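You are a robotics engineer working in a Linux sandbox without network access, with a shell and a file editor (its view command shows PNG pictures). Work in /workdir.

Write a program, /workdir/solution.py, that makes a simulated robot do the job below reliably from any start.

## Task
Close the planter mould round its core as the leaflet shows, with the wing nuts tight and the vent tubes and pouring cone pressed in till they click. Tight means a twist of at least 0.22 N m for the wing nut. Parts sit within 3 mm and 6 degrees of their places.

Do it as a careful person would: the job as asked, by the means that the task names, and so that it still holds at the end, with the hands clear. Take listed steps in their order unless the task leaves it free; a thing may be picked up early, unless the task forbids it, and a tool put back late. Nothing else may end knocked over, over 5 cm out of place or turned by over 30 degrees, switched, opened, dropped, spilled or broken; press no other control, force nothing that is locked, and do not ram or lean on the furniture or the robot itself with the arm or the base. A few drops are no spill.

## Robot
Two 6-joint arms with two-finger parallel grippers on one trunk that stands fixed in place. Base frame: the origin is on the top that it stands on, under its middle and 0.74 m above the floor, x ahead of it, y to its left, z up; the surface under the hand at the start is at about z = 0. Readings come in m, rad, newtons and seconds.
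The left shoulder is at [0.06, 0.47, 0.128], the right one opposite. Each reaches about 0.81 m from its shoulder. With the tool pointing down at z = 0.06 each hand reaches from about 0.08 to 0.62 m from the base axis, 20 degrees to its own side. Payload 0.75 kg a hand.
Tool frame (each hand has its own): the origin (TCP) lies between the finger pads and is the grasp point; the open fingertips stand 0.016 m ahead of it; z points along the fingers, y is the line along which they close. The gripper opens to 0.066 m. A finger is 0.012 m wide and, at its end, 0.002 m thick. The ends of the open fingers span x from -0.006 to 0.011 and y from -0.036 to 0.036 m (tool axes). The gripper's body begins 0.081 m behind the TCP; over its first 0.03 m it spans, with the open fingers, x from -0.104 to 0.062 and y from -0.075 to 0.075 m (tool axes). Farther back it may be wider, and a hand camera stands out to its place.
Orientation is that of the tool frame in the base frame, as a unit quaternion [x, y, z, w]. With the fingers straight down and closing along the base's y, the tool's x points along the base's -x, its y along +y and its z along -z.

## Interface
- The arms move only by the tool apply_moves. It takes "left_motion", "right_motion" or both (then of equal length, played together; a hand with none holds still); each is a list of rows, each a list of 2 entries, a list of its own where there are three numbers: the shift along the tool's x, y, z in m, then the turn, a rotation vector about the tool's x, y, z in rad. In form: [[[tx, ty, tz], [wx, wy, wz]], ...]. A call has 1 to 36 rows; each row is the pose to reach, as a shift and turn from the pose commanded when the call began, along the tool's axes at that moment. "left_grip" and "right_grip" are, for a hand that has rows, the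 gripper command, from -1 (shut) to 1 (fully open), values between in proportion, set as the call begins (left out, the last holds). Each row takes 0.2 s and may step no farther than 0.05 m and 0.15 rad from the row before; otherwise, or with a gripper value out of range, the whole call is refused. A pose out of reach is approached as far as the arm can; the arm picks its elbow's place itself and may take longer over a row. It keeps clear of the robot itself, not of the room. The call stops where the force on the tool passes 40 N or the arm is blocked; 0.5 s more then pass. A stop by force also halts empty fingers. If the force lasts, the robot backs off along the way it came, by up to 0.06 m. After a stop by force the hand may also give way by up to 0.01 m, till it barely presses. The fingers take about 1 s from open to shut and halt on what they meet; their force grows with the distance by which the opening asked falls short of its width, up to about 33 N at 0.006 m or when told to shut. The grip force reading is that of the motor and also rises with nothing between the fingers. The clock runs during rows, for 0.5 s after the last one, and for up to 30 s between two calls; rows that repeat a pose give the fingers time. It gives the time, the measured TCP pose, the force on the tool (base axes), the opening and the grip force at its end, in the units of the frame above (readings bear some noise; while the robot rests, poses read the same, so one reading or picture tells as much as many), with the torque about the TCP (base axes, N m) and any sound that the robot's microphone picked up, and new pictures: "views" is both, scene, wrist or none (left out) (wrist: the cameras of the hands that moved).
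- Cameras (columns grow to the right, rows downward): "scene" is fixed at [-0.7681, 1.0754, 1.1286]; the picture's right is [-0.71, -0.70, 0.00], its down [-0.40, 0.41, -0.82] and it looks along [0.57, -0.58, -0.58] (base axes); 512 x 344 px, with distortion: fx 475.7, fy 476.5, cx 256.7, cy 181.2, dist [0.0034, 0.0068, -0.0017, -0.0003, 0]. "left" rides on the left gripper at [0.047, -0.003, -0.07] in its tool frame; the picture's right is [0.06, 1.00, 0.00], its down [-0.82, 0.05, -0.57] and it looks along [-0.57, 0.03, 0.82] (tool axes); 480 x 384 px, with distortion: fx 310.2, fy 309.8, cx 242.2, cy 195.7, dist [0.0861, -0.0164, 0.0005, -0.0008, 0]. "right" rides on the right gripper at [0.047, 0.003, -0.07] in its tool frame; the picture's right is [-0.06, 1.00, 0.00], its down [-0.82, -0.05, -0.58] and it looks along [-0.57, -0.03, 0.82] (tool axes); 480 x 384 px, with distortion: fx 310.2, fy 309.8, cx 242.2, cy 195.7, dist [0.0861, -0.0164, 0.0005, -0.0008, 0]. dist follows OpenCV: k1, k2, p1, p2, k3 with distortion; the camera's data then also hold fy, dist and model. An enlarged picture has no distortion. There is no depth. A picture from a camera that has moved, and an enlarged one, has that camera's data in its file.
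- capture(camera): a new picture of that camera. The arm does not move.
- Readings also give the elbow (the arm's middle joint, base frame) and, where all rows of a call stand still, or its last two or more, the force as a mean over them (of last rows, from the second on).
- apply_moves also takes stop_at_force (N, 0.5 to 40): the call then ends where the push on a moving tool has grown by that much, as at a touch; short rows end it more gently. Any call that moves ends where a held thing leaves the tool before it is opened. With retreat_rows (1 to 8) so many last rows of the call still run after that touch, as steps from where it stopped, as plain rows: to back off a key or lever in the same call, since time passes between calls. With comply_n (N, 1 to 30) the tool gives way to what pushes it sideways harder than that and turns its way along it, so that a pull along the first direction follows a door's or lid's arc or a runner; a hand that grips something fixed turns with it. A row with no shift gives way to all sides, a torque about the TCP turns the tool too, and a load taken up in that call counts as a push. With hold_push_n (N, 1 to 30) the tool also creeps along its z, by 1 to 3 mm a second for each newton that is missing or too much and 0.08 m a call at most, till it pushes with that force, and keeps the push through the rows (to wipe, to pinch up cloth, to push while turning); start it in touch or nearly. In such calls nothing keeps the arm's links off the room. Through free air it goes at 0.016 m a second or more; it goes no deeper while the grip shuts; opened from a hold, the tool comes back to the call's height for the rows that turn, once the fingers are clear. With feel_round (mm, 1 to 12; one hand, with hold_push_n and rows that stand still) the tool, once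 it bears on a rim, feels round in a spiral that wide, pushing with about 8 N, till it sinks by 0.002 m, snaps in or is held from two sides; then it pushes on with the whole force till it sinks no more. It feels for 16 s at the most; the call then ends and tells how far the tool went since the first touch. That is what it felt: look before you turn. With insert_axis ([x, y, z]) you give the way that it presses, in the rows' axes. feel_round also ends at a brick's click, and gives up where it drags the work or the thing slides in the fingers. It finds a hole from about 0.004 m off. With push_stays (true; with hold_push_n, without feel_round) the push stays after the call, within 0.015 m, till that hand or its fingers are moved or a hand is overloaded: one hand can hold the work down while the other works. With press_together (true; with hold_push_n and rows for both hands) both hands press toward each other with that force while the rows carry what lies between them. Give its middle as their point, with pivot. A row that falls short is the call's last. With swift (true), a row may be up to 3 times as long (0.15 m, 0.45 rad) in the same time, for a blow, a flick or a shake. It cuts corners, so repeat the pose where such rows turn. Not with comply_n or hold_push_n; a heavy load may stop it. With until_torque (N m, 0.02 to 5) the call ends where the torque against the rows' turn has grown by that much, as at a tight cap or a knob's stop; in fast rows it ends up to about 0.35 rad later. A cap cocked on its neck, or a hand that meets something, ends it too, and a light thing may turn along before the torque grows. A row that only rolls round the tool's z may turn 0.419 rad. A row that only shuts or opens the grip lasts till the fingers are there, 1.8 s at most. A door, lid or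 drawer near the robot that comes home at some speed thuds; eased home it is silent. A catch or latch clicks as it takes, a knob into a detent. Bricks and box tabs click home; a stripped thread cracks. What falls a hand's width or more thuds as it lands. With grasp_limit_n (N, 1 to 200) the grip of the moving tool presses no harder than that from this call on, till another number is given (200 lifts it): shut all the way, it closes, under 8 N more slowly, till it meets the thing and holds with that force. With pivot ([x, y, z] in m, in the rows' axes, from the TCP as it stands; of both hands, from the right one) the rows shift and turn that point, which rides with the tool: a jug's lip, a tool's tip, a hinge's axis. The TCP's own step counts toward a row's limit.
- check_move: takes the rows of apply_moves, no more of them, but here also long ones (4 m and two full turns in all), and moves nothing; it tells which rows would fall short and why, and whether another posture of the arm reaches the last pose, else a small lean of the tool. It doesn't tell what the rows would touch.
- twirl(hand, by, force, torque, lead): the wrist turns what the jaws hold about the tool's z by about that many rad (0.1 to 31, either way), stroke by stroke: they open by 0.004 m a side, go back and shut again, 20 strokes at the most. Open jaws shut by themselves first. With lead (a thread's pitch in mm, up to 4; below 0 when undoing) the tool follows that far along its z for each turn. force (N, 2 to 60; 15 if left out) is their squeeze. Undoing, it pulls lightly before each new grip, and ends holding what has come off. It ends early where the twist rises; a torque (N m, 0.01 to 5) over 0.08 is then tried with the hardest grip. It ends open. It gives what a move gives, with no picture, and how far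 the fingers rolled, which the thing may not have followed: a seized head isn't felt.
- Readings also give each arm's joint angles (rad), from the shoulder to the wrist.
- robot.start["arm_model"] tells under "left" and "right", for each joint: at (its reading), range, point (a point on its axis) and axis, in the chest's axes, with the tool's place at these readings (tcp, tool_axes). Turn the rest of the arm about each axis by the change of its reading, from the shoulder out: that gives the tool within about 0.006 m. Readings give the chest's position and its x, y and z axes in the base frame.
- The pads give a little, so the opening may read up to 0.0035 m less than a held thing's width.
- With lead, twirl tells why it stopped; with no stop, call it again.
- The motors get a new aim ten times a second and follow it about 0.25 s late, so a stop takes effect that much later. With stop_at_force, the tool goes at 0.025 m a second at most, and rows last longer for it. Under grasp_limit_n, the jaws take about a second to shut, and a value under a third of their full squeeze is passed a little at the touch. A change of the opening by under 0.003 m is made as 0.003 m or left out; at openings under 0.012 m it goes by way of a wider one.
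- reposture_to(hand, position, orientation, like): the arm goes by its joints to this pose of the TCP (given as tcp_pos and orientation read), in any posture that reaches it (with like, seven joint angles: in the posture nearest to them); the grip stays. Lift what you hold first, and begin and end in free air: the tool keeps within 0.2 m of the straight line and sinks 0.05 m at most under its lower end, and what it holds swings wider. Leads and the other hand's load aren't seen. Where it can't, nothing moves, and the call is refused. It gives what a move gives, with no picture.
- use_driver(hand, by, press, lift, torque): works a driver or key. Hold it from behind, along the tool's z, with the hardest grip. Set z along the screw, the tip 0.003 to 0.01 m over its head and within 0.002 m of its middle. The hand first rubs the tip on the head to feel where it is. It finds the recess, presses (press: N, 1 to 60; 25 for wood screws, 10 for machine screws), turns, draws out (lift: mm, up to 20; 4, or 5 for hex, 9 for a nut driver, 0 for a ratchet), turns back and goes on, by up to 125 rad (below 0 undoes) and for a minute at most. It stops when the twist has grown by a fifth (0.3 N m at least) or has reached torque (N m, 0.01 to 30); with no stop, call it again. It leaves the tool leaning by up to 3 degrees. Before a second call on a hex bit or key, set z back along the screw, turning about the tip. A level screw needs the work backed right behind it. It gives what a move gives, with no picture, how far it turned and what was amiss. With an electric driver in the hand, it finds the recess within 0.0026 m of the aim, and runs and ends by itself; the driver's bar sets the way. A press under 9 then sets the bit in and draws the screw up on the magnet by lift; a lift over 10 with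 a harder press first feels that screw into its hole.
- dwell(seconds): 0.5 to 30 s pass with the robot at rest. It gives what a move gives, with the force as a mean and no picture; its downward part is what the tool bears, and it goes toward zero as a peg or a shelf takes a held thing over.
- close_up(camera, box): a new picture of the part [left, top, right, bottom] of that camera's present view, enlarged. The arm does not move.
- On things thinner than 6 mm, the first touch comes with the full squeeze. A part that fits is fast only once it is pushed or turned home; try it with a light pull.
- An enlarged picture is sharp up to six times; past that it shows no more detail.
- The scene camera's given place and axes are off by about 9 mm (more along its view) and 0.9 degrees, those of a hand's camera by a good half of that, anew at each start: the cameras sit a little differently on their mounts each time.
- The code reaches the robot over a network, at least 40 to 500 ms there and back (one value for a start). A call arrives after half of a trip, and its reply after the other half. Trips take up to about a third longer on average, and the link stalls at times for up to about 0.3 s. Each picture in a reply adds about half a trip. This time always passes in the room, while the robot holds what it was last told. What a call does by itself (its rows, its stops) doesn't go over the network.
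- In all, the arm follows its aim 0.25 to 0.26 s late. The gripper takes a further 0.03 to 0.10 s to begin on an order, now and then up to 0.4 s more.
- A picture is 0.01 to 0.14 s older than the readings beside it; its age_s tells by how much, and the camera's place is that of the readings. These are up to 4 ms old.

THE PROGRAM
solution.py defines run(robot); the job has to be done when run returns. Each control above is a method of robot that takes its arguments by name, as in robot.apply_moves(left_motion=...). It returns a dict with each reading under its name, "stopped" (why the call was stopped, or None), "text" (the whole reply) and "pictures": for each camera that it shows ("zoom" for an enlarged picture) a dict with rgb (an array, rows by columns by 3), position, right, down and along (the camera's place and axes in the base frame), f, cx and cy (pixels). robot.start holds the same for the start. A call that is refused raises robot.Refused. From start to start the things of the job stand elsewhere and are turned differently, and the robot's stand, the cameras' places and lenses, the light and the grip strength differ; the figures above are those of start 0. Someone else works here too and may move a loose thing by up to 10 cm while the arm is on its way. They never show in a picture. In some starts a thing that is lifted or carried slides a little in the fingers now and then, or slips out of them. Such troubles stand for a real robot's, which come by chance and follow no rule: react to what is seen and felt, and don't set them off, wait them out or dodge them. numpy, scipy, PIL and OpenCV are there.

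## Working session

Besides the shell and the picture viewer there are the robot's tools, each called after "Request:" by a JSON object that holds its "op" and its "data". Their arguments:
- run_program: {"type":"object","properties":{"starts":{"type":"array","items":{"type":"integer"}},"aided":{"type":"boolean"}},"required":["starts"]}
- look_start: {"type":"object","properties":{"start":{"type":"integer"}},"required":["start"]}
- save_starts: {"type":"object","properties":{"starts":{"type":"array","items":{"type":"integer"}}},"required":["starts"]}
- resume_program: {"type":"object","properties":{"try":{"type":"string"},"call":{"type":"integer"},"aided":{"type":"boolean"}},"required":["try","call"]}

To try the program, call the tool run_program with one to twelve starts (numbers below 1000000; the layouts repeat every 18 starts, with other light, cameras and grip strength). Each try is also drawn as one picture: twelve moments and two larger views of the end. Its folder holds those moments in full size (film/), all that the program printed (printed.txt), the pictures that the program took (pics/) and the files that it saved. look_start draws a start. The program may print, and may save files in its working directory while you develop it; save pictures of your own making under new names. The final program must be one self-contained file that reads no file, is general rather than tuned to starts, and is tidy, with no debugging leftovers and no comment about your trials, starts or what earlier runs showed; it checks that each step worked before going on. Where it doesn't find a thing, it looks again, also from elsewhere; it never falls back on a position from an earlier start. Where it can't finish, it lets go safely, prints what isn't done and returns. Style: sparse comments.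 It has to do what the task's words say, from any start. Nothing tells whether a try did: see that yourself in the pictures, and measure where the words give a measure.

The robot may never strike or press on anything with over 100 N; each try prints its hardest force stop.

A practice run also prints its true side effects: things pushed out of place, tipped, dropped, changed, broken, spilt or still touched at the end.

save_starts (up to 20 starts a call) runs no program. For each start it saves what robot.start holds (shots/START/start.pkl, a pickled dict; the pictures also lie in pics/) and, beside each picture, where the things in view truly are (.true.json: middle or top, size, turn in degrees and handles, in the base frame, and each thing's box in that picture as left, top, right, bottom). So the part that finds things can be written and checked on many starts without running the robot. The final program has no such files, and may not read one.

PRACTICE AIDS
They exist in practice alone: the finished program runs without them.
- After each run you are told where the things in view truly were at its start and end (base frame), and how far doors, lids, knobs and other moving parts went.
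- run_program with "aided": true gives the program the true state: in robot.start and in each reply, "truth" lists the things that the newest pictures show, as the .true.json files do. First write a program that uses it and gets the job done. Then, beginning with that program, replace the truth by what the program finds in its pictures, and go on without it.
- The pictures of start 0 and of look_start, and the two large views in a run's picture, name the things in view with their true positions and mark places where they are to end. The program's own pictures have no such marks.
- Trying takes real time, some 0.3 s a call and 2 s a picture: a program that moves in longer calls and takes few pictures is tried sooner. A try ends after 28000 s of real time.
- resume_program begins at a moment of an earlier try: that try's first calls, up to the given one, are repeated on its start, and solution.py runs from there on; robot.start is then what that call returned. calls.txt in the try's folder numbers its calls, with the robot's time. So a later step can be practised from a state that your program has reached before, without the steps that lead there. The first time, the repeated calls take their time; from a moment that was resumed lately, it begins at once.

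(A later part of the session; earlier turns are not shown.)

```bash
cd /workdir && cat src/k_build.py
```

```text
# ---------------------------------------------------------------- building the mould

TIGHT = 0.4         # N m over the twist that is read while the nut runs free


def seats(radius, z, first=0, yaws=(0,)):
    return [turn(z=(first + 90 * k) * DEG) @ shift(radius * MM, 0, z * MM) @ turn(z=yaw * DEG)
            for k in range(4) for yaw in yaws]


SEATS = {CORE: seats(0, 23.5, 0, (0, 30, 60)), QUARTER: seats(0, 18, 45), CLIP: seats(82.3, 18), LID: seats(0, 108.1),
         NUT: seats(94, 116, 45, ROUND), TUBE: seats(43, 108.93, 0, ROUND), CONE: seats(0, 122.6, 0, (0, 30, 60))}


class Job(Porter):
    def sight(self, arm, place):
        """Looks at the held part and at where it goes; returns the plate's pose in that picture."""
        thing = arm.held
        self.check_hold(arm)
        thing.pose = arm.tool @ arm.hold
        shot = self.shoot(arm, np.r_[thing.points(), apply(self.plate.pose @ place, thing.kind.points)], 0.03)
        self.in_hand(arm, shot)
        return self.see_mould(shot, thing)

    def line_up(self, arm, place, point=(0, 0, 0), level=0.7 * MM):
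        """Brings the held part to a place in the plate's frame, with the most care for one of its points."""
        for again in (False, True):
            plate = self.sight(arm, place)
            T, P = plate @ place @ inv(arm.hold), apply(arm.hold, point)
            error = arm.error(T, P)
            self.note("off", np.round(error[:3] / MM, 1), np.round(error[3:] / DEG, 1))
            if arm.ease(arm.ik(T)) < -0.03:
                raise Trouble("the %s sits too crookedly in the fingers" % arm.held.kind.name)
            if again and norm(error[:2]) < 1.3 * level and abs(error[2]) < 0.003:
                break
            if norm(error[:3]) > 0.004:
                self.straight(arm, T, 0.01)
            arm.settle(T, P, level, 2 * MM, 0.6 * DEG, 5)
        return plate

    def height(self, arm, pose):
        """How far the held part is above a pose."""
        self.check_hold(arm)
        self.note("height", np.round(-arm.error(pose @ inv(arm.hold))[:3] / MM, 1), arm.force)
        return (arm.tool @ arm.hold)[2, 3] - pose[2, 3]

    def sink(self, arm, start, end, step=0.005):
        arm.follow(line(arm, start @ inv(arm.hold), end @ inv(arm.hold)), step=step, touching=True)
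        return self.height(arm, end)

    def enter(self, arm, place, depth, point=(0, 0, 0), level=0.7 * MM, feel=None):
        """Lines the part up at a place and gets it down by `depth` at least, by feel if need be."""
        for attempt in range(4):
            plate = self.line_up(arm, place, point, level)
            start, lead = plate @ place, 0.007 if feel else depth + 0.004
            gone = lead - self.sink(arm, start, start @ shift(z=-lead), 0.004)
            if feel or gone < depth and attempt:
                force, width = feel or (8, 4)
                arm.push(force, feel_round=width + attempt // 2)
                gone = -self.height(arm, start)
            if gone > depth - attempt * 0.4 * MM and norm(arm.error(start @ inv(arm.hold), apply(arm.hold, point))[:2]) < 0.005:
                return plate
            self.straight(arm, shift(z=gone + 0.012) @ arm.tool, 0.01)
            arm.sync()
        raise Trouble("the %s did not go in" % arm.held.kind.name)

    def hover(self, arm, place):
        self.travel(arm, self.plate.pose @ place @ shift(z=0.01) @ inv(arm.hold))

    def over_pins(self, arm, seat):
        top = seat @ shift(z=0.022)
        self.hover(arm, top)
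        plate = self.enter(arm, top, 0.012)
        self.sink(arm, plate @ seat @ shift(z=0.006), plate @ seat @ shift(z=-0.003))

    def lower_quarter(self, arm, seat):
        top, foot = seat @ shift(0.002, 0, 0.095), (0.065, 0, 0)
        self.hover(arm, top)
        plate = self.enter(arm, top, 0.014, foot, 1 * MM)
        if self.sink(arm, plate @ top @ shift(z=-0.02), plate @ seat @ shift(0.001, 0, 0.02), 0.015) > 0.008:
            raise Trouble("a quarter stuck on its way down")
        self.enter(arm, seat @ shift(0.0005, 0, 0.017), 0.015, foot, 1 * MM)

    def lower_clip(self, arm, seat):
        top = seat @ shift(z=0.0933)
        self.hover(arm, top)
        plate = self.enter(arm, top, 0.01, feel=(6, 3))
        for _ in range(4):      # pulling a jammed clip back would lift the quarters
            if self.height(arm, plate @ seat) < 0.015:
                break
            arm.push(6, feel_round=3)

    def lower_nut(self, arm, seat):
        top = seat @ shift(z=0.014)
        self.hover(arm, top)
        self.enter(arm, top, 0.0055, feel=(5, 2))

    def lower_tube(self, arm, seat):
        top = seat @ shift(z=0.0105)
        self.hover(arm, top)
        self.enter(arm, top, 0.007, feel=(5, 3))

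    def lower_cone(self, arm, seat):
        top = seat @ shift(z=0.019)
        self.hover(arm, top)
        self.enter(arm, top, 0.008, feel=(8, 3))
        self.press(arm, arm.held, (16, 20, 24))

    @staticmethod
    def misplaced(thing, plate):
        kind, off = thing.kind, inv(plate @ thing.seat) @ thing.pose
        middle = kind.centre * [1, 1, 0]
        gap = apply(off, middle) - middle
        leeway = {NUT: 0.013, TUBE: 0.007, CONE: 0.012}.get(kind)
        turned = angle(off[:3, 2], EZ) if leeway or kind is CORE else norm(rotvec(off))
        return norm(gap[:2]) > 0.003 or gap[2] > (leeway or 0.003) or turned > (14 if kind in (TUBE, CONE) else 6) * DEG

    def check_seat(self, arm, thing):
        """Returns how far the part stands above its seat. A doubt is settled by a look from another side."""
        start, opening, guess = arm.tool, arm.gap, thing.pose
        plate = self.examine(arm, thing)
        if plate is None or self.misplaced(thing, plate):
            thing.pose = guess
            plate = self.examine(self.go_and_see(thing.centre()), thing)
            if plate is None:
                self.miss(thing)
            if self.misplaced(thing, plate):
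                thing.seat = None
                raise Trouble("a %s did not sit right" % thing.kind.name)
            self.travel(arm, start, opening)
        return (inv(plate @ thing.seat) @ thing.pose)[2, 3]

    def from_above(self, thing, height, opening):
        """The arm and its posture for the fingertips standing upright at a height over the part's seat."""
        tools = self.plate.pose @ thing.seat @ np.array([turn(z=yaw * DEG) @ shift(z=height + TIP) @ DOWN for yaw in ROUND])
        obstacles, options = self.map([thing]), []
        for arm in self.arms:
            q = arm.ik(tools)
            room = obstacles.clearance(arm, q, hand_points(opening))
            ease = np.minimum(arm.ease(q), arm.ease(arm.ik(tools @ BACK)))
            options += zip(np.minimum(ease, 0.3) + 20 * np.minimum(room, 0.012) - 0.02 * abs(q[:, 5]), [arm] * len(q), q)
        return max(options, key=lambda o: o[0])[1:]

    def press(self, arm, thing, forces):
        for force in forces:
            if arm.snaps == self.snaps[arm]:
                arm.push(force, 5)
                self.note("pressed", force, np.round(arm.tool[:3, 3] / MM, 1), arm.force, arm.gap)

    def click(self, arm, thing):
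        """Presses a tube or the cone home: first held between the fingers, then with their tips."""
        kind = thing.kind
        for attempt in range(3):
            if any(a.snaps > self.snaps[a] for a in self.arms):
                break
            pinch = kind is TUBE and not attempt
            height, opening = (0.0365, 0.027) if pinch else (0.053, 0.006) if kind is TUBE else (0.04, 0.016)
            arm, q = self.from_above(thing, height, opening)
            self.travel(arm, arm.fk(q) @ BACK, OPEN if not pinch else opening)
            self.check_seat(arm, thing)
            T = arm.fk(q) @ shift(-0.0025)
            T[:2, 3] += apply(thing.pose, height * EZ)[:2] - arm.fk(q)[:2, 3]
            self.straight(arm, T @ shift(z=-0.02), opening=opening)
            self.straight(arm, T, 0.01)
            arm.settle(T, (0, 0, TIP), 1 * MM, 2 * MM, 1.5 * DEG, 4)
            if pinch:
                arm.set_fingers(0)
            self.press(arm, thing, (16, 20) if pinch else (20, 25, 30))
            arm.set_fingers(opening)
            self.straight(arm, arm.tool @ BACK)
            thing.pose = self.plate.pose @ thing.seat
        else:
            if self.check_seat(arm, thing) > 0.0008 and not any(a.snaps > self.snaps[a] for a in self.arms):
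                raise Trouble("a %s did not click" % kind.name)
        self.check_seat(arm, thing)

    def strokes(self, arm, nut, T):
        """Turns a wing nut with the fingers as a fork, half a turn at a time, until it is tight."""
        end, free = 1.8, []
        arm.way = np.zeros(6)
        arm.send([arm.aim(np.r_[arm.ik(T)[:5], arm.q[5]], arm.way)])
        for _ in range(17):
            if not arm.roll(end - arm.q[5], wait=4, opening=0.026, until_torque=0.3):
                break
            free.append(arm.torque[2])
            nut.strokes += 1
            error = arm.error(T)[:3]
            arm.roll(-np.pi - 0.5, wait=2, nudge=0.5 * error * (abs(error) > 0.7 * MM), opening=0.05)
            self.note("stroke", free[-1], np.round(error / MM, 1))
        else:
            return False
        for _ in range(12):
            self.note("twist", arm.torque[2], round(arm.q[5], 2), arm.force, np.round(arm.error(T)[:3] / MM, 1))
            if arm.torque[2] > np.median(free or 0.15) + TIGHT:
                return True
            arm.roll(0.07)
        return False

    def tighten(self, arm, nut):
        arm, q = self.from_above(nut, 0.009, 0.05)
        place = inv(self.plate.pose) @ arm.fk(q)
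        for _ in range(3):
            self.travel(arm, self.plate.pose @ place @ BACK, 0.05)
            self.check_seat(arm, nut)
            T = self.plate.pose @ place
            T[:2, 3] = (nut.pose[:2, 3] + (self.plate.pose @ nut.seat)[:2, 3]) / 2
            q = arm.ik(T)
            q[5] = wrap(q[5] + heading(T[:, 1]) - heading(nut.pose[:, 0]) - 60 * DEG + 0.3, np.pi) - 0.3
            T = arm.fk(q)
            self.go(arm, arm.ik(T @ shift(z=-0.03)))
            self.straight(arm, T, 0.01)
            arm.settle(T, (0, 0, TIP), 1 * MM, 2 * MM, 1.5 * DEG, 4)
            tight = self.strokes(arm, nut, T)
            wings = heading(arm.tool[:, 1]) - (28 if tight else 60) * DEG
            nut.pose = frame((self.plate.pose @ nut.seat)[:3, 3], rot(wings * EZ))
            arm.set_fingers(0.05)
            self.straight(arm, arm.tool @ BACK)
            self.examine(arm, nut)
            if tight and (nut.strokes >= 10 or self.check_seat(arm, nut) < 0.003):
                nut.seat = nut.seat @ turn(z=heading((inv(self.plate.pose @ nut.seat) @ nut.pose)[:, 0]))
                return
        raise Trouble("a wing nut did not get tight")

    def open_seats(self, kind):
        """The seats still to be filled; the second of four parts goes opposite the first."""
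        taken = [apply(t.seat, kind.centre)[:2] for t in self.seated(kind)]
        spots = [(seat, apply(seat, kind.centre)[:2]) for seat in SEATS[kind]]
        if len(taken) == 1 and kind in (QUARTER, NUT):
            return [seat for seat, p in spots if norm(p + taken[0]) < 0.02]
        return [seat for seat, p in spots if all(norm(p - other) > 0.02 for other in taken)]

    def mount(self, kind, rise, lower, secure):
        """Brings one more part to its seat."""
        for _ in range(7):
            try:
                unfinished = [t for t in self.seated(kind) if not t.done]
                if unfinished:
                    thing = unfinished[0]
                    arm, q = self.from_above(thing, kind.size[2] + 0.04, OPEN)
                    self.travel(arm, arm.fk(q), OPEN)
                else:
                    lift = shift(z=0.025 if kind is CLIP else 0)
                    arm, seat = self.fetch(kind, [s @ lift for s in self.open_seats(kind)], rise)
                    thing, seat = arm.held, seat @ inv(lift)
                    thing.strokes = 0
                    self.snaps = {a: a.snaps for a in self.arms}
                    lower(arm, seat)
                    thing.seat = seat
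                    self.let_go(arm, self.plate.pose @ seat @ shift(z={NUT: 0.008, TUBE: 0.002}.get(kind, 0)))
                secure(arm, thing)
                thing.pose, thing.done = self.plate.pose @ thing.seat, True
                return
            except (Trouble, self.robot.Refused) as trouble:
                self.note("TROUBLE", trouble)
                reason = trouble
                self.recover()
                if any(arm.held for arm in self.arms):
                    break
        raise Trouble(reason)

    def clear_site(self):
        """Moves a small part away if the closed mould would leave no room to take it."""
        mould = [(kind.mesh, self.plate.pose @ seat) for kind in (LID, NUT) for seat in SEATS[kind][::6]]
        for thing in [t for t in self.things if t.kind in (NUT, TUBE, CONE)]:
            if norm(thing.centre() - self.plate.centre()) < 0.25:
                now, later = (self.planner(thing, extra).takes(thing.pose) for extra in ((), mould))
                try:
                    if now and (not later or later[0][0] > now[0][0] + 4) and self.grasp(thing, *now[0][1:]):
                        self.note("clearing", thing.kind.name)
                        arm = now[0][1]
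                        self.straight(arm, shift(z=0.03) @ arm.tool)
                        self.put_aside(arm, mould)
                except Trouble:
                    self.recover()

    def build(self):
        for kind, rise, lower, secure in ((CORE, 0.04, self.over_pins, self.check_seat),
                                          (QUARTER, 0.12, self.lower_quarter, self.check_seat),
                                          (CLIP, 0.09, self.lower_clip, self.check_seat),
                                          (LID, 0.04, self.over_pins, self.check_seat),
                                          (NUT, 0.03, self.lower_nut, self.tighten),
                                          (TUBE, 0.03, self.lower_tube, self.click),
                                          (CONE, 0.05, self.lower_cone, self.click)):
            if kind in (QUARTER, LID) and self.undone(kind):
                self.clear_site()
            for _ in range(self.undone(kind)):
                self.note("step", kind)
                self.mount(kind, rise, lower, secure)

    def undone(self, kind):
        return kind.count - sum(t.done for t in self.seated(kind))

    def finish(self):
        self.recover()
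        for arm in self.arms:
            try:
                if arm.held:
                    self.let_go(arm, arm.tool @ arm.hold)
                self.park(arm)
            except (Trouble, self.robot.Refused) as trouble:
                print("Could not clear the hands: %s." % trouble)


def run(robot):
    job = Job(robot)
    try:
        job.get_ready()
        job.build()
    except (Trouble, robot.Refused) as trouble:
        print("Stopped: %s." % trouble)
    job.finish()
    left = ["%d x %s" % (job.undone(kind), kind.name) for kind in SEATS if job.undone(kind)]
    print("Not done: %s." % ", ".join(left) if left else "The mould is closed.")
```

```bash
cd /workdir && cat src/j_carry.py
```

```text
# ---------------------------------------------------------------- picking and carrying

class Porter(Bench):
    def seated(self, kind=None):
        return [t for t in self.things if t.seat is not None and kind in (None, t.kind)]

    def see_mould(self, shot, part):
        """The plate's pose as this picture has it; `part` may hide some of the mould and is not counted to it."""
        plate, mesh = self.plate, PLATE.mesh
        for thing in self.seated():
            if thing is not part:
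                mesh = mesh + thing.kind.mesh.moved(thing.seat)
        fits = []
        for error in (2.5 * MM, 8 * MM):
            spread = np.array([0.6, 0.6, 0.4, 0.12, 0.12, 0.15]) * error / MM
            fit = Fit(mesh, plate.pose, [shot], frame(plate.centre()), spread, error, [(part.kind.mesh, part.pose)], 300)
            self.note("mould", fit, shot)
            fits.append(fit)
            if fit.seen < 60:
                return plate.pose
            if fit.support > 0.4:
                break
        if fit.support < fits[0].support + 0.05:
            fit = fits[0]
        if fit.support < 0.25:
            raise Trouble("the mould was not where it had been")
        change = untwist(inv(plate.pose) @ fit.pose) * [1, 1, 0, 0, 0, 1]
        plate.pose = plate.pose @ twist(change * (0.3 if fit is fits[0] else 1))
        for thing in self.seated():
            if thing is not part:
                thing.pose = plate.pose @ thing.seat
        return fit.pose

    def examine(self, arm, thing):
        """Looks at a part on the mould. Returns the plate's pose in that picture, or None if the part is not seen."""
        shot, before = self.shoot(arm, thing.points(), 0.035), inv(self.plate.pose) @ thing.pose
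        plate = self.see_mould(shot, thing)
        guess = plate @ before
        around = [(m, plate @ inv(self.plate.pose) @ T) for m, T in self.around(thing)]
        tilt = 1 if thing.kind in (CORE, QUARTER, LID) else 4
        fits = [Fit(thing.kind.mesh, guess, [shot], guess, k * np.array([1, 1, 2.5, tilt, tilt, 5]), k * 2 * MM, around)
                for k in (1, 3)]
        if thing.kind is NUT and fits[0].support < 0.5:
            fits += [Fit(NUT.mesh, guess @ turn(z=yaw * DEG), [shot], guess, (1, 1, 4, 2, 2, 20), 4 * MM, around)
                     for yaw in range(0, 180, 20)]
        fit = max(fits, key=lambda f: f.support - 0.06 * (f is fits[1]))
        self.note("examine", thing, [fit] + fits[:2], shot, plate)
        if fit.support > 0.33:
            thing.pose = fit.pose
            return plate
        return None

    def locate(self, arm, thing):
        """Looks closely at a part that is about to be taken, and at what stands next to it."""
        kind, low = thing.kind, thing.points()[:, 2].min()
        if low > 0.013:
            if self.examine(arm, thing) is None:
                self.miss(thing)
            return
        shot, centre, around = self.shoot(arm), thing.centre()[:2], self.around(thing)
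        search = Search([shot], centre - 0.025, centre + 0.025)
        fits = [search.fit(kind, thing.pose, shot, around, error, 120) for error in (3 * MM, 8 * MM)]
        fits += search.find(kind, 1, around, 1, max(f.support for f in fits) < 0.6)
        best = max(fits, key=lambda f: f.support * f.seen ** 0.2)
        self.note("locate", thing, fits, best, shot)
        if best.support < ENOUGH - 0.05:
            self.miss(thing)
        thing.pose = kind.settled(search.fit(kind, best.pose, shot, around, 1.5 * MM, 240).pose, thing.pose)
        for other in self.things:
            if other.seat is None and other not in (thing, self.plate):
                if norm(other.points() - thing.centre(), axis=1).min() < 0.07:
                    fit = search.fit(other.kind, other.pose, shot, self.around(other), 6 * MM, 120)
                    if fit.support > 0.55 and fit.seen > 50:
                        other.pose = other.kind.settled(fit.pose, other.pose)

    def planner(self, thing, extra=()):
        """A wing nut can also be stood on the lid to be taken anew."""
        shelf = [lid.pose @ turn(z=side * DEG) @ flat(0.06, y, yaw * DEG, 0.0079)
                 for lid in self.seated(LID) if thing.kind is NUT
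                 for side in range(0, 360, 90) for y in (-0.02, 0.02) for yaw in range(0, 360, 30)]
        return Planner(self.arms, thing.kind, self.map([thing], extra), shelf)

    def grasp(self, thing, arm, grip):
        """False if the thing turns out to lie otherwise than the grip was chosen for."""
        before = thing.pose @ grip.pose
        self.travel(arm, before @ BACK, grip.opening)
        self.locate(arm, thing)
        exact = thing.pose @ grip.pose
        if (norm(untwist(inv(before) @ exact) / np.repeat([0.025, 0.25], 3)) > 1
                or self.planner(thing).take(arm, grip, thing.pose) == np.inf):
            return False
        T = exact @ shift(z=-grip.dip(exact) / max(0.6, -exact[2, 2]))
        above = T @ shift(z=-0.035)
        thing.failed.append(grip)
        arm.follow(np.r_[line(arm, arm.tool, above), line(arm, above, T)], step=0.015)
        if norm(arm.error(T)[:3]) > 0.007:
            raise Trouble("the fingers did not get round a %s" % thing.kind.name)
        arm.settle(T, grip.point, 1.5 * MM, 2 * MM, 1.5 * DEG, 3)
        arm.grasp = arm.hold = inv(grip.pose @ twist(untwist(inv(exact) @ arm.tool) * [1, 0, 1, 0, 1, 0]))
        self.note("at", U(inv(exact) @ arm.tool))
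        arm.set_fingers(0)
        self.note("gap", arm.gap, arm.squeeze)
        if not grip.least < arm.gap < grip.width + 0.002:
            arm.set_fingers(grip.opening)
            raise Trouble("the fingers did not close on a %s" % thing.kind.name)
        arm.held, arm.grip = thing, thing.failed.pop()
        return True

    def in_hand(self, arm, shot):
        """Updates how the part sits in the fingers. It is trusted to sit as it was taken unless it shows otherwise."""
        def fit(tipped, spread, error):
            guess = about(tool @ arm.grasp, apply(tool, arm.grip.point), rot(tipped * DEG * tool[:3, 1]))
            return Fit(thing.kind.mesh, guess, [shot], tool, spread, error, self.around(thing))

        thing, tool = arm.held, shot.tool()
        firm = fit(0, (1, 0.6, 1, 1, 1.5, 1), 2 * MM)
        slid = max((fit(tipped, (6, 1, 6, 3, 12, 3), 6 * MM)
                    for tipped in ((0,) if firm.support > 0.45 else (0, -15, 15, -35, 35))), key=lambda f: f.support)
        self.note("held", arm, firm, slid, shot)
        if slid.support > firm.support + 0.1:
            arm.grasp, firm = inv(tool) @ slid.pose, slid
        arm.hold, thing.pose = inv(tool) @ firm.pose, firm.pose

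    def let_go(self, arm, pose):
        thing, arm.held = arm.held, None
        thing.pose = pose
        arm.set_fingers(arm.grip.opening)
        self.straight(arm, arm.tool @ BACK)

    def set_down(self, arm, pose):
        self.travel(arm, shift(z=0.015) @ pose @ inv(arm.hold))
        self.in_hand(arm, self.shoot(arm, apply(arm.tool @ arm.hold, arm.held.kind.points), 0.02))
        if arm.ease(arm.ik(pose @ inv(arm.hold))) < -0.03 or arm.grip.dip(pose @ inv(arm.hold)) > 0.006:
            floor = apply(pose, arm.held.kind.points)[:, 2].min()
            pose = shift(z=floor - apply(arm.tool, self.outline(arm))[:, 2].min()) @ arm.held.pose
        T = pose @ inv(arm.hold)
        self.straight(arm, shift(z=0.004) @ T, 0.008)
        self.straight(arm, shift(z=-0.002) @ T, 0.004, touching=True)
        self.let_go(arm, pose)

    def plan(self, kind, goals, rise, may_relay):
        """The part to take next, the arm and grip for it, and the goal or else a spot to bring it to."""
        options = []
        for thing in self.things:
            if thing.kind is kind and thing.seat is None:
                planner = self.planner(thing)
                for pose in thing.pose @ np.array(kind.flips):
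                    takes = planner.takes(pose, thing.failed)
                    if takes:
                        options.append((planner.direct(takes, pose, goals, rise) or (np.inf,), takes, thing, pose))
        options.sort(key=lambda o: (o[0][0], o[1][0][0]))
        self.note("plans", np.round([o[0][0] for o in options], 1), [len(o[1]) for o in options])
        for direct, takes, thing, pose in options:
            thing.pose = pose
            if direct[0] > (4 if may_relay else 12):
                relay = self.planner(thing).relay(takes, goals, rise)
                self.note("relay", relay and (round(relay[0], 1), relay[1].side, U(relay[3])))
                if relay and relay[0] < direct[0]:
                    return thing, relay[1], relay[2], None, relay[3]
            if direct[0] < np.inf:
                return thing, direct[1], direct[2], direct[3], None
        for thing in [t for t in self.things if t.kind is kind and t.seat is None]:
            self.locate(self.go_and_see(thing.centre()), thing)
        raise Trouble("no %s was found that could be taken" % kind.name)

    def fetch(self, kind, seats, rise):
        """Picks up a part in a way that suits one of the seats; returns the arm and that seat."""
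        relays = 0
        for _ in range(8):
            if self.missing(kind):
                self.look_for(kind)
            plate = self.plate.pose
            thing, arm, grip, goal, spot = self.plan(kind, plate @ np.array(seats), rise, relays < 2)
            self.note("take", kind.name, arm.side, np.round(thing.centre(), 3), round(thing.pose[2, 2], 2), np.round(grip.pose[:3, 2], 2), grip.cost)
            if self.grasp(thing, arm, grip):
                on_mould = thing.points()[:, 2].min() > 0.013 and thing.pose[2, 2] > 0.9
                self.straight(arm, shift(z=rise if on_mould else 0.03) @ arm.tool)
                if spot is None:
                    return arm, inv(plate) @ goal
                self.set_down(arm, spot)
                relays += 1
        raise Trouble("a %s could not be picked up" % kind.name)

    def put_aside(self, arm, extra=()):
        """Puts the held part on the table, if need be just as it hangs in the fingers."""
        kind, planner = arm.held.kind, self.planner(arm.held, extra)
        spots, costs = planner.spots(kind.stands + [(6, kind.resting(arm.tool @ arm.hold))])
        costs += planner.at_rest(arm, arm.grip, spots) + norm(spots[:, :2, 3] - arm.tool[:2, 3], axis=1)
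        best = cheapest(zip(costs, spots), lambda spot: planner.room(arm, arm.grip, spot))
        if not best:
            raise Trouble("there is no room to put a %s down" % kind.name)
        self.set_down(arm, best[1])

    def recover(self):
        """Gets the hands up and empty."""
        for arm in self.arms * 2:
            try:
                self.check_hold(arm)
                if self.map().clearance(arm, arm.q[None], self.outline(arm))[0] < 0.015:
                    self.straight(arm, shift(z=0.05) @ arm.tool if arm.held else arm.tool @ BACK)
                if arm.held:
                    self.put_aside(arm)
            except (Trouble, self.robot.Refused) as trouble:
                self.note("trouble in recover", trouble)
                continue
```

```bash
cd /workdir && cat src/a_geom.py src/c_parts.py
```

```text
import numpy as np
import cv2
from scipy.spatial.transform import Rotation

MM = 1e-3
DEG = np.pi / 180
EX, EY, EZ = np.eye(3)
OPEN = 0.066
inv = np.linalg.inv
norm = np.linalg.norm


# ---------------------------------------------------------------- geometry

def rot(v):
    return cv2.Rodrigues(np.array(v, float))[0]


def rotvec(R):
    return Rotation.from_matrix(R[:3, :3]).as_rotvec()


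def frame(p=(0, 0, 0), R=None):
    T = np.eye(4)
    T[:3, 3] = p
    if R is not None:
        T[:3, :3] = R
    return T


def shift(x=0.0, y=0.0, z=0.0):
    return frame((x, y, z))


def turn(x=0.0, y=0.0, z=0.0):
    return frame(R=rot((x, y, z)))


def flat(x, y, yaw, z=0.0):
    return frame((x, y, z), rot((0, 0, yaw)))


def twist(v):
    return frame(v[:3], rot(v[3:6]))


def untwist(T):
    return np.r_[T[:3, 3], rotvec(T)]


def adjoint(T):
    R = T[:3, :3]
    return np.block([[R, np.cross(T[:3, 3], R.T).T], [np.zeros((3, 3)), R]])


def apply(T, P):
    return np.asarray(P) @ T[:3, :3].T + T[:3, 3]


def placed(T, P):
    """The points at each of several poses."""
    return P @ np.swapaxes(T[..., :3, :3], -1, -2) + T[..., None, :3, 3]


def unit(v):
    return v / np.maximum(norm(v, axis=-1, keepdims=True), 1e-12)


def heading(v):
    return np.arctan2(v[1], v[0])


def wrap(a, period=2 * np.pi):
    return (a + period / 2) % period - period / 2


def angle(a, b):
    return np.arccos(np.clip(unit(a) @ unit(b), -1, 1))


def swing(a, b):
    """Smallest rotation that takes direction a to b."""
    return rot(unit(np.cross(a, b)) * angle(a, b))


def about(T, point, R):
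    """T turned by R (base axes) about a point."""
    return frame(point, R) @ frame(-np.asarray(point)) @ T


# ---------------------------------------------------------------- meshes

ANY, STEEL, ORANGE, YELLOW, GREEN, BLUE, BLACK, WHITE, WOOD, HOLE, LINER = range(11)


class Mesh:
    """Triangles with a colour each; edges (i, j, face, face) with the weight they get in a fit."""

    def __init__(self, V, F, C, E, W):
        self.V, self.F, self.C, self.E, self.W = V, F, C, E, W
        self.N = unit(np.cross(V[F[:, 1]] - V[F[:, 0]], V[F[:, 2]] - V[F[:, 0]]))
        a, b = E[:, 2], E[:, 3]
        self.crease = ((self.N[a] * self.N[b]).sum(1) < 0.8) | (a == b) | (C[a] != C[b])

    def __add__(self, o):
        nv, nf = len(self.V), len(self.F)
        return Mesh(np.r_[self.V, o.V], np.r_[self.F, o.F + nv], np.r_[self.C, o.C],
                    np.r_[self.E, o.E + [nv, nv, nf, nf]], np.r_[self.W, o.W])

    def moved(self, T):
        return Mesh(apply(T, self.V), self.F, self.C, self.E, self.W)

    def round_z(self, n):
        out = self
        for k in range(1, n):
            out = out + self.moved(turn(z=2 * np.pi * k / n))
        return out


def solid(V, F, C, weight):
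    """A mesh from vertices in mm; weight is a number or one for each vertex."""
    V, F = np.array(V, float) * MM, np.array(F)
    sides = {}
    for k, f in enumerate(F.tolist()):
        for i, j in zip(f, f[1:] + f[:1]):
            sides.setdefault((min(i, j), max(i, j)), []).append(k)
    E = np.array([[i, j, f[0], f[-1]] for (i, j), f in sides.items()])
    w = np.broadcast_to(np.array(weight, float), len(V))
    return Mesh(V, F, np.broadcast_to(C, len(F)), E, np.minimum(w[E[:, 0]], w[E[:, 1]]))


def lathe(profile, colour, n=32, weight=1.0):
    """Body of revolution from (r, z) points that run up the outside."""
    a = np.arange(n) * 2 * np.pi / n
    V = [(max(r, 0.01) * np.cos(t), max(r, 0.01) * np.sin(t), z) for r, z in profile for t in a]
    colours = np.broadcast_to(colour, len(profile) - 1)
    F, C = [], []
    for k, c in enumerate(colours):
        for i in range(n):
            p, q = k * n + i, k * n + (i + 1) % n
            F += [(p, q, q + n), (p, q + n, p + n)]
            C += [c, c]
    w = np.broadcast_to(weight, len(profile)) * np.array([r > 0 for r, _ in profile])
    return solid(V, F, C, np.repeat(w, n))


def triangulate(P):
    def side(a, b, c):
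        return (b[0] - a[0]) * (c[1] - a[1]) - (b[1] - a[1]) * (c[0] - a[0])
    left, out = list(range(len(P))), []
    while len(left) > 2:
        for k in range(len(left)):
            t = left[k - 2], left[k - 1], left[k]
            a, b, c = (P[i] for i in t)
            inside = any(min(side(a, b, P[m]), side(b, c, P[m]), side(c, a, P[m])) >= 0
                         for m in left if m not in t)
            if side(a, b, c) > 0 and not inside:
                break
        out.append(t)
        left.remove(t[1])
    return out


def prism(outline, z0, z1, colour, top=None, weight=1.0):
    """Upright prism on a counter-clockwise outline; colour may be given for each side."""
    n = len(outline)
    V = [(x, y, z) for z in (z0, z1) for x, y in outline]
    colours = np.broadcast_to(colour, n)
    F, C = [], []
    for i, c in enumerate(colours):
        j = (i + 1) % n
        F += [(i, j, j + n), (i, j + n, i + n)]
        C += [c, c]
    for a, b, c in triangulate(outline):
        F += [(c, b, a), (a + n, b + n, c + n)]
        C += [colours[0] if top is None else top] * 2
    return solid(V, F, C, weight)


def box(x, y):
    return [(x, -y), (x, y), (-x, y), (-x, -y)]


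def mirrored(half):
    """Closes an outline that runs counter-clockwise through y >= 0."""
    return list(half) + [(x, -y) for x, y in half[::-1]]


def surface(mesh, spacing, colours=range(11)):
    """Points spread evenly over a mesh's faces of the given colours."""
    out = []
    for a, b, c in mesh.V[mesh.F[np.isin(mesh.C, colours)]]:
        n = int(2 * max(norm(b - a), norm(c - a), norm(c - b)) / spacing) + 1
        u, v = np.triu_indices(n + 1)
        out.append(a + u[:, None] * (b - a) / n + (n - v[:, None]) * (c - a) / n)
    P = np.concatenate(out)
    return P[np.unique(np.round(P / spacing), axis=0, return_index=True)[1]]
# ---------------------------------------------------------------- the parts (sizes in mm)

QUARTER_TURN = np.pi / 2
DOWN = turn(y=np.pi)
TIP = 0.016


def plate_mesh():
    slab = lathe([(148.5, 0), (148.5, 17), (147.1, 18), (0, 18)], STEEL, 4, [0.2, 0, 0.3, 0])
    disc = lathe([(54.15, 18), (52.35, 23.5), (0, 23.5)], ORANGE, 48)
    pin = lathe([(5.5, 23.5), (5.5, 37), (3.9, 41), (0, 41)], STEEL, 16)
    post = prism([(7.47 * np.cos(a), 7.47 * np.sin(a)) for a in np.arange(6) * np.pi / 3], 18, 108.1, STEEL)
    post += lathe([(3.87, 108.1), (3.87, 122), (1.8, 126.4), (0, 126.4)], STEEL, 12)
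    peg = lathe([(3.85, 18), (3.85, 26), (1.9, 30), (0, 30)], STEEL, 12)
    corner = post.moved(shift(94 * MM)) + peg.moved(shift(72 * MM))
    return (slab + corner.round_z(4)).moved(turn(z=np.pi / 4)) + disc + pin


def quarter_mesh():
    a = np.linspace(-0.784, 0.784, 13)
    wall = [(62 * np.cos(t), 62 * np.sin(t)) for t in a] + [(55 * np.cos(t), 55 * np.sin(t)) for t in a[::-1]]
    mesh = prism(wall, 0, 89.8, [YELLOW] * 12 + [LINER] * 14, ORANGE, ([1] * 14 + [0.1] * 11 + [1]) * 2)
    mesh.V[:13, :2] *= 61 / 62
    flange = [(61.7, 0.1), (83.8, 0.1), (83.8, 6.5), (78.3, 6.5), (78.3, 4.3), (61.7, 4.3)]
    mesh += prism(flange, 0, 89.3, [ORANGE] + [YELLOW] * 5, YELLOW).moved(turn(z=-np.pi / 4))
    mesh += prism([(x, -y) for x, y in flange[::-1]], 0, 89.3, YELLOW).moved(turn(z=np.pi / 4))
    mesh += prism(mirrored([(83, 3.7), (81.2, 7.9), (77, 9.7), (60.5, 11.8)]), 0, 5, YELLOW)
    return mesh + lathe([(4.5, 5.05), (4.2, 5.05), (0, 5.05)], [YELLOW, HOLE], 16, [0, 1, 0]).moved(shift(72 * MM))


def clip_mesh():
    half = [(8.3, 7.6), (8.07, 8.75), (7.42, 9.72), (6.45, 10.37), (5.3, 10.6), (-8.23, 10.6),
            (-8.23, 5.4), (-5.25, 5.4), (-5.25, 7.75), (2.1, 7.75)]
    return prism(mirrored(half), 0, 84, BLACK)


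def lid_mesh():
    z = 7.95
    corner = lathe([(4.9, z), (4.6, z), (0, z)], [YELLOW, HOLE], 16, [0, 1, 0]).moved(shift(66.47 * MM, 66.47 * MM))
    vent = lathe([(7.8, z), (5.4, z), (4, z), (0, z)], [BLUE, YELLOW, HOLE], 16).moved(shift(43 * MM))
    boss = lathe([(16, 7.9), (16, 30), (8.4, 30), (8.4, 7.9)], WHITE, 32, [1, 1, 1, 0])
    return prism(box(78, 78), 0, 7.9, YELLOW) + (corner + vent).round_z(4) + boss


def nut_mesh():
    hub = lathe([(4.2, 11), (4.2, 0), (9.2, 0), (7, 11), (4.2, 11)], STEEL, 20)
    wing = prism([(8.3, 2.2), (11.8, 2.8), (19.8, 11), (19.8, 19.6), (19.1, 21.3), (17.6, 22.7), (14.9, 22.9),
                  (12.2, 22.2), (6.3, 11.2)], -1.7, 1.7, STEEL)
    return hub + wing.moved(turn(x=QUARTER_TURN)).round_z(2)


FINGER_RINGS = ((-73, -30, 27, 8, 30), (-50, -30, 27, 6.5, 27), (-30, -19.15, 16.35, 4.61, 22.7),
                (16, -2.5, 7.5, -0.09, 1.55))


def finger_mesh(side):
    V = [(x, side * y, z) for z, a, b, c, d in FINGER_RINGS for x, y in ((b, c), (b, d), (a, d), (a, c))]
    F = prism(box(1, 1), 0, 1, BLACK).F
    F = np.concatenate([F[:8], F[:8] + 4, F[:8] + 8, F[9::2] + 8])
    mesh = solid(V, F[:, ::side], BLACK, 1.0)
    mesh.W[mesh.E[:, 1] < 12] = 0
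    return mesh


FINGERS = finger_mesh(1), finger_mesh(-1)


def fingers(gap):
    mesh = FINGERS[0].moved(shift(y=gap / 2)) + FINGERS[1].moved(shift(y=-gap / 2))
    mesh.crease[:] = False
    return mesh


def block(x0, x1, y, z0, z1):
    return prism([(x1, -y), (x1, y), (x0, y), (x0, -y)], z0, z1, BLACK)


BODY = (block(-41, 34, 79, -104, -78) + block(-29, 21, 79, -80, -69) + block(-45, 35, 35, -230, -104)
        + block(-111, -45, 29, -137, -88) + block(30, 66, 24, -94, -67))
UPRIGHT, ON_ITS_SIDE = np.eye(4), turn(x=QUARTER_TURN)


class Grip:
    """A way to hold a part: the tool's pose in the part's frame.

    The fingers close level along `yaw`; a positive `lean` brings the camera over the part. Angles in degrees.
    `cost` says how poorly the camera then sees the part go in; `rest` is how the part lies meanwhile;
    `give` is how far the opening may read under the width.
    """

    def __init__(self, point, yaw, lean, width, room, beyond, cost, rest=UPRIGHT, give=4.5):
        self.point = np.array([2.5, 0, 16 - beyond]) * MM
        self.pose = (frame(np.array(point) * MM) @ inv(rest) @ turn(z=(yaw - 90) * DEG) @ DOWN @ turn(y=lean * DEG)
                     @ frame(-self.point))
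        self.width, self.least, self.cost = width * MM, (width - give) * MM, cost
        self.opening = min(OPEN, (width + 2 * room) * MM)
        corners = np.r_[FINGERS[0].V + [0, self.opening / 2, 0], FINGERS[1].V - [0, self.opening / 2, 0], BODY.V]
        self.tips, self.bulk = corners[corners[:, 2] > 0], corners[corners[:, 2] < 0]

    def dip(self, T):
        """How far the open fingertips would reach into the table."""
        return np.maximum(0, 0.5 * MM - placed(T, self.tips)[..., 2].min(-1))


def pinches(point, yaws, leans, width, room, beyond, **more):
    return [Grip(point, yaw, lean, width, room, beyond, cost, **more) for yaw in yaws for lean, cost in leans.items()]


def quarter_grips():
    """By the top of the wall; and, to stand it up, across a corner or by a flange."""
    def at(r, a, z):
        return r * np.cos(a * DEG), r * np.sin(a * DEG), z

    costs = {(0, 0): 0, (0, 15): 0.2, (15, 0): 0.5, (15, 15): 0.3, (15, 28): 1.2, (28, 15): 1.5, (28, 28): 2,
             (-15, 0): 1.5, (-15, -10): 2.5, (-30, 0): 8}
    grips = [Grip(at(58.5, a, 77), a + flip, lean, 7, 5, 4, cost)
             for (lean, aside), cost in costs.items() for a, flip in ((-aside, 0), (aside, 180))]
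    for side in (1, -1):
        for lean in (55, 65, 75, -55, -65, -75):
            turned = np.sign(lean) * 90
            grips.append(Grip(at(69.4, 45 * side, 55), 135 * side + turned, lean, 28.8, 5, 5, np.inf))
            grips.append(Grip(at(81, 42.7 * side, 55), 45 * side + turned, lean, 6.5, 4, 8, np.inf))
    return grips


class Kind:
    """order: how many turns about z look the same (0: all); clue: what marks it in a picture;
    laid: how it can lie besides upright; fallen: how else it may end up; stands: how it is put down, at what cost."""

    def __init__(self, name, mesh, order, count, clue, grips=(), laid=(), fallen=(), stands=((0, UPRIGHT),)):
        self.name, self.mesh, self.order, self.count, self.clue = name, mesh, order, count, clue
        self.grips, self.points = list(grips), surface(mesh, 0.007)
        self.marks = surface(mesh, 0.003, range(11) if STEEL in clue else clue)
        self.centre = (mesh.V.min(0) + mesh.V.max(0)) / 2
        self.size = np.ptp(mesh.V, axis=0)
        self.rests, self.fallen = [self.resting(T) for T in (UPRIGHT, *laid)], [self.resting(T) for T in fallen]
        self.stands = [(cost, self.resting(T)) for cost, T in stands]
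        self.flips = [UPRIGHT]

    def resting(self, T):
        return shift(*-apply(T, self.centre)[:2], -apply(T, self.mesh.V)[:, 2].min()) @ T

    def turned(self, pose, by):
        """The pose that looks the same and is turned about its own axis by about that much."""
        step = 2 * np.pi / (self.order or 1000)
        return pose @ turn(z=step * np.round(by / step))

    def nearest(self, pose, like):
        """Of the poses that look the same, the one that is nearest to another."""
        pose = max((pose @ flip for flip in self.flips), key=lambda T: T[:3, 2] @ like[:3, 2])
        return self.turned(pose, heading((inv(pose) @ like)[:, 0]))

    def differ(self, a, b):
        """How far the thing's points lie apart at two poses, at most."""
        P = self.points[::10]
        return norm(apply(inv(a) @ self.nearest(b, a), P) - P, axis=1).max()

    def settled(self, pose, like):
        """A fitted pose, put exactly at the rest that it is close to."""
        pose = self.nearest(pose, like)
        if abs(pose[2, 2]) < 0.9:
            pose = self.turned(pose, wrap(heading(pose[2]) - QUARTER_TURN))
        up = max(((pose @ flip)[:3, :3] @ rest[2, :3] for rest in self.rests + self.fallen for flip in self.flips),
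                 key=lambda v: v[2])
        return about(pose, apply(pose, self.centre), swing(up, EZ)) if angle(up, EZ) < 6 * DEG else pose


ROUND = range(0, 360, 20)
MILD = {0: 0, 15: 0.2, 30: 0.8, -15: 1, -30: 3}
SIDEWAYS = {90: 0.3, 75: 0, 60: 0, 50: 0.3, 40: 1, -40: 8, -50: 8, -60: 8, -75: 8, -90: 8}
STEEP = {45: 1.5, 60: 2, -45: 5, -60: 6}
ASKEW = -30, 0, 30, 150, 180, 210
RELAY_ONLY = dict.fromkeys(range(-45, 46, 15), np.inf)
FROM_BELOW = dict.fromkeys((105, 120, -105, -120), np.inf)
ON_ITS_WINGS, ON_ITS_RIM = turn(x=121 * DEG), turn(x=65.7 * DEG)

PLATE = Kind("plate", plate_mesh(), 4, 1, [ORANGE])
CORE = Kind("core", lathe([(0, 0), (28.4, 0), (26, 66), (23.5, 69), (0, 69)], GREEN, 32), 0, 1, [GREEN],
            pinches((0, 0, 54), ROUND, MILD, 53, 7, 4) + pinches((0, 0, 54), (0, 180), STEEP, 53, 7, 5),
            fallen=[turn(x=92 * DEG)], stands=[(0, UPRIGHT), (3, turn(x=92 * DEG))])
QUARTER = Kind("quarter", quarter_mesh(), 1, 4, [ORANGE, YELLOW], quarter_grips(),
               fallen=[turn(y=102.4 * DEG), turn(y=-QUARTER_TURN)])
CLIP = Kind("clip", clip_mesh(), 1, 4, [BLACK],
            pinches((0, 0, 73), (90, 270), {0: 0, 15: 0, 30: 0.5, 45: 1, 60: 2, -15: 3, -30: 8, -45: 8}, 21.2, 5, 4)
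            + pinches((0, 0, 73), (0, 180), {0: 1, 15: 1, 30: 1.5, 45: 2, 60: 3, -45: 8}, 16.5, 5, 4)
            + pinches((0, 0, 42), (90, 270), dict.fromkeys((90, -90), np.inf), 21.2, 5, 4)
            + pinches((0, 0, 42), (0, 180), dict.fromkeys((90, -90), np.inf), 16.5, 5, 4),
            fallen=[turn(y=QUARTER_TURN), turn(y=-QUARTER_TURN), ON_ITS_SIDE],
            stands=[(1, UPRIGHT)] + [(0, turn(*v)) for v in np.array([EX, -EX, EY, -EY]) * QUARTER_TURN])
LID = Kind("lid", lid_mesh(), 4, 1, [YELLOW], pinches((0, 0, 18), ROUND, MILD, 32, 8, 4))
NUT = Kind("wing nut", nut_mesh(), 2, 4, [STEEL],
           pinches((0, 0, 15), (0, 180), {**SIDEWAYS, **MILD, **FROM_BELOW}, 39.6, 6, 5)
           + pinches((0, 0, 6), (70, 90, 110, 250, 270, 290), RELAY_ONLY, 16, 6, 3, rest=ON_ITS_SIDE, give=7),
           [ON_ITS_SIDE], [ON_ITS_WINGS] + [ON_ITS_SIDE @ turn(z=roll * DEG) for roll in (-22, 22)],
           [(0, UPRIGHT), (3.5, ON_ITS_WINGS)])
TUBE = Kind("vent tube", lathe([(3, 10), (3, 0), (3.01, 0), (3.75, 1.5), (3.75, 7.07), (6.35, 7.07), (6.35, 49),
                                (4, 49), (4, 30)], BLUE, 20, [0, 0.3, 1, 1, 1, 1, 1, 0.3, 0]), 0, 4, [BLUE],
            pinches((0, 0, 36), (0, 180), SIDEWAYS, 12.7, 7, 3.5) + pinches((0, 0, 40), ROUND, MILD, 12.7, 7, 3.5)
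            + sum((pinches((0, 0, z), ASKEW, RELAY_ONLY, 12.7, 8, 3.5, rest=ON_ITS_SIDE) for z in (17, 39)), [])
            + sum((pinches((x, 0, 24.5), (90, 270), RELAY_ONLY, 49, 6, 2, rest=ON_ITS_SIDE) for x in (-4, 0, 4)), []),
            [ON_ITS_SIDE], stands=[(0, ON_ITS_SIDE)])
CONE = Kind("pouring cone", lathe([(0, 0), (7, 0), (8.26, 2), (8.26, 15.4), (14.05, 15.4), (14.05, 19.5), (26, 41.2),
                                   (26, 55.2), (24.3, 55.2), (24.3, 41.2), (5, 19.5)], WHITE, 32,
                                  [0, 1, 1, 1, 1, 1, 1, 1, 1, 0, 0]), 0, 1, [STEEL],
            pinches((0, 0, 46), ROUND, MILD, 52, 7, 3, give=10)
            + pinches((0, 0, 48), (0, 180), {**STEEP, **FROM_BELOW}, 52, 7, 4, give=10),
            [ON_ITS_RIM], [DOWN], [(0, UPRIGHT), (1, ON_ITS_RIM)])
CLIP.flips.append(shift(z=0.084) @ turn(x=np.pi))
VENT_BLOCK = Kind("vent block", prism(box(140, 30), 0, 22, WOOD), 2, 1, [WOOD])
CLIP_BLOCK = Kind("clip block", prism(box(110, 22.5), 0, 18, WOOD), 2, 1, [WOOD])
CLIP.rests.append(shift(z=0.005))
TUBE.rests.append(shift(z=0.009))
CONE.marks = CONE.marks[CONE.marks[:, 2] > 0.052]
LEAFLET = Kind("leaflet", prism([(1.5, 0), (1.5, 297)] + [(-1.5, h) for h in range(297, -1, -11)], -210, 210, WHITE)
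               .moved(turn(y=30 * DEG) @ turn(x=QUARTER_TURN)), 1, 1, [WHITE])

FOOT = (lathe([(111, 0), (111, 20), (0, 20)], BLACK, 8).moved(turn(z=np.pi / 8))
        + lathe([(75, 20), (75, 130), (0, 130)], BLACK, 12)
        + prism(box(70, 75), 0, 75, BLACK).moved(shift(-0.12)))
STAND = [(lathe([(55, 0), (55, 900), (0, 900)], BLACK, 12), shift()),
         (FOOT, shift(0.06, 0.47)), (FOOT, shift(0.06, -0.47))]
BEYOND = [(prism(box(600, 100), 0, z, ANY), shift(0.3, y)) for y, z in ((0.75, 80), (0.83, 380), (-0.88, 380))]
```

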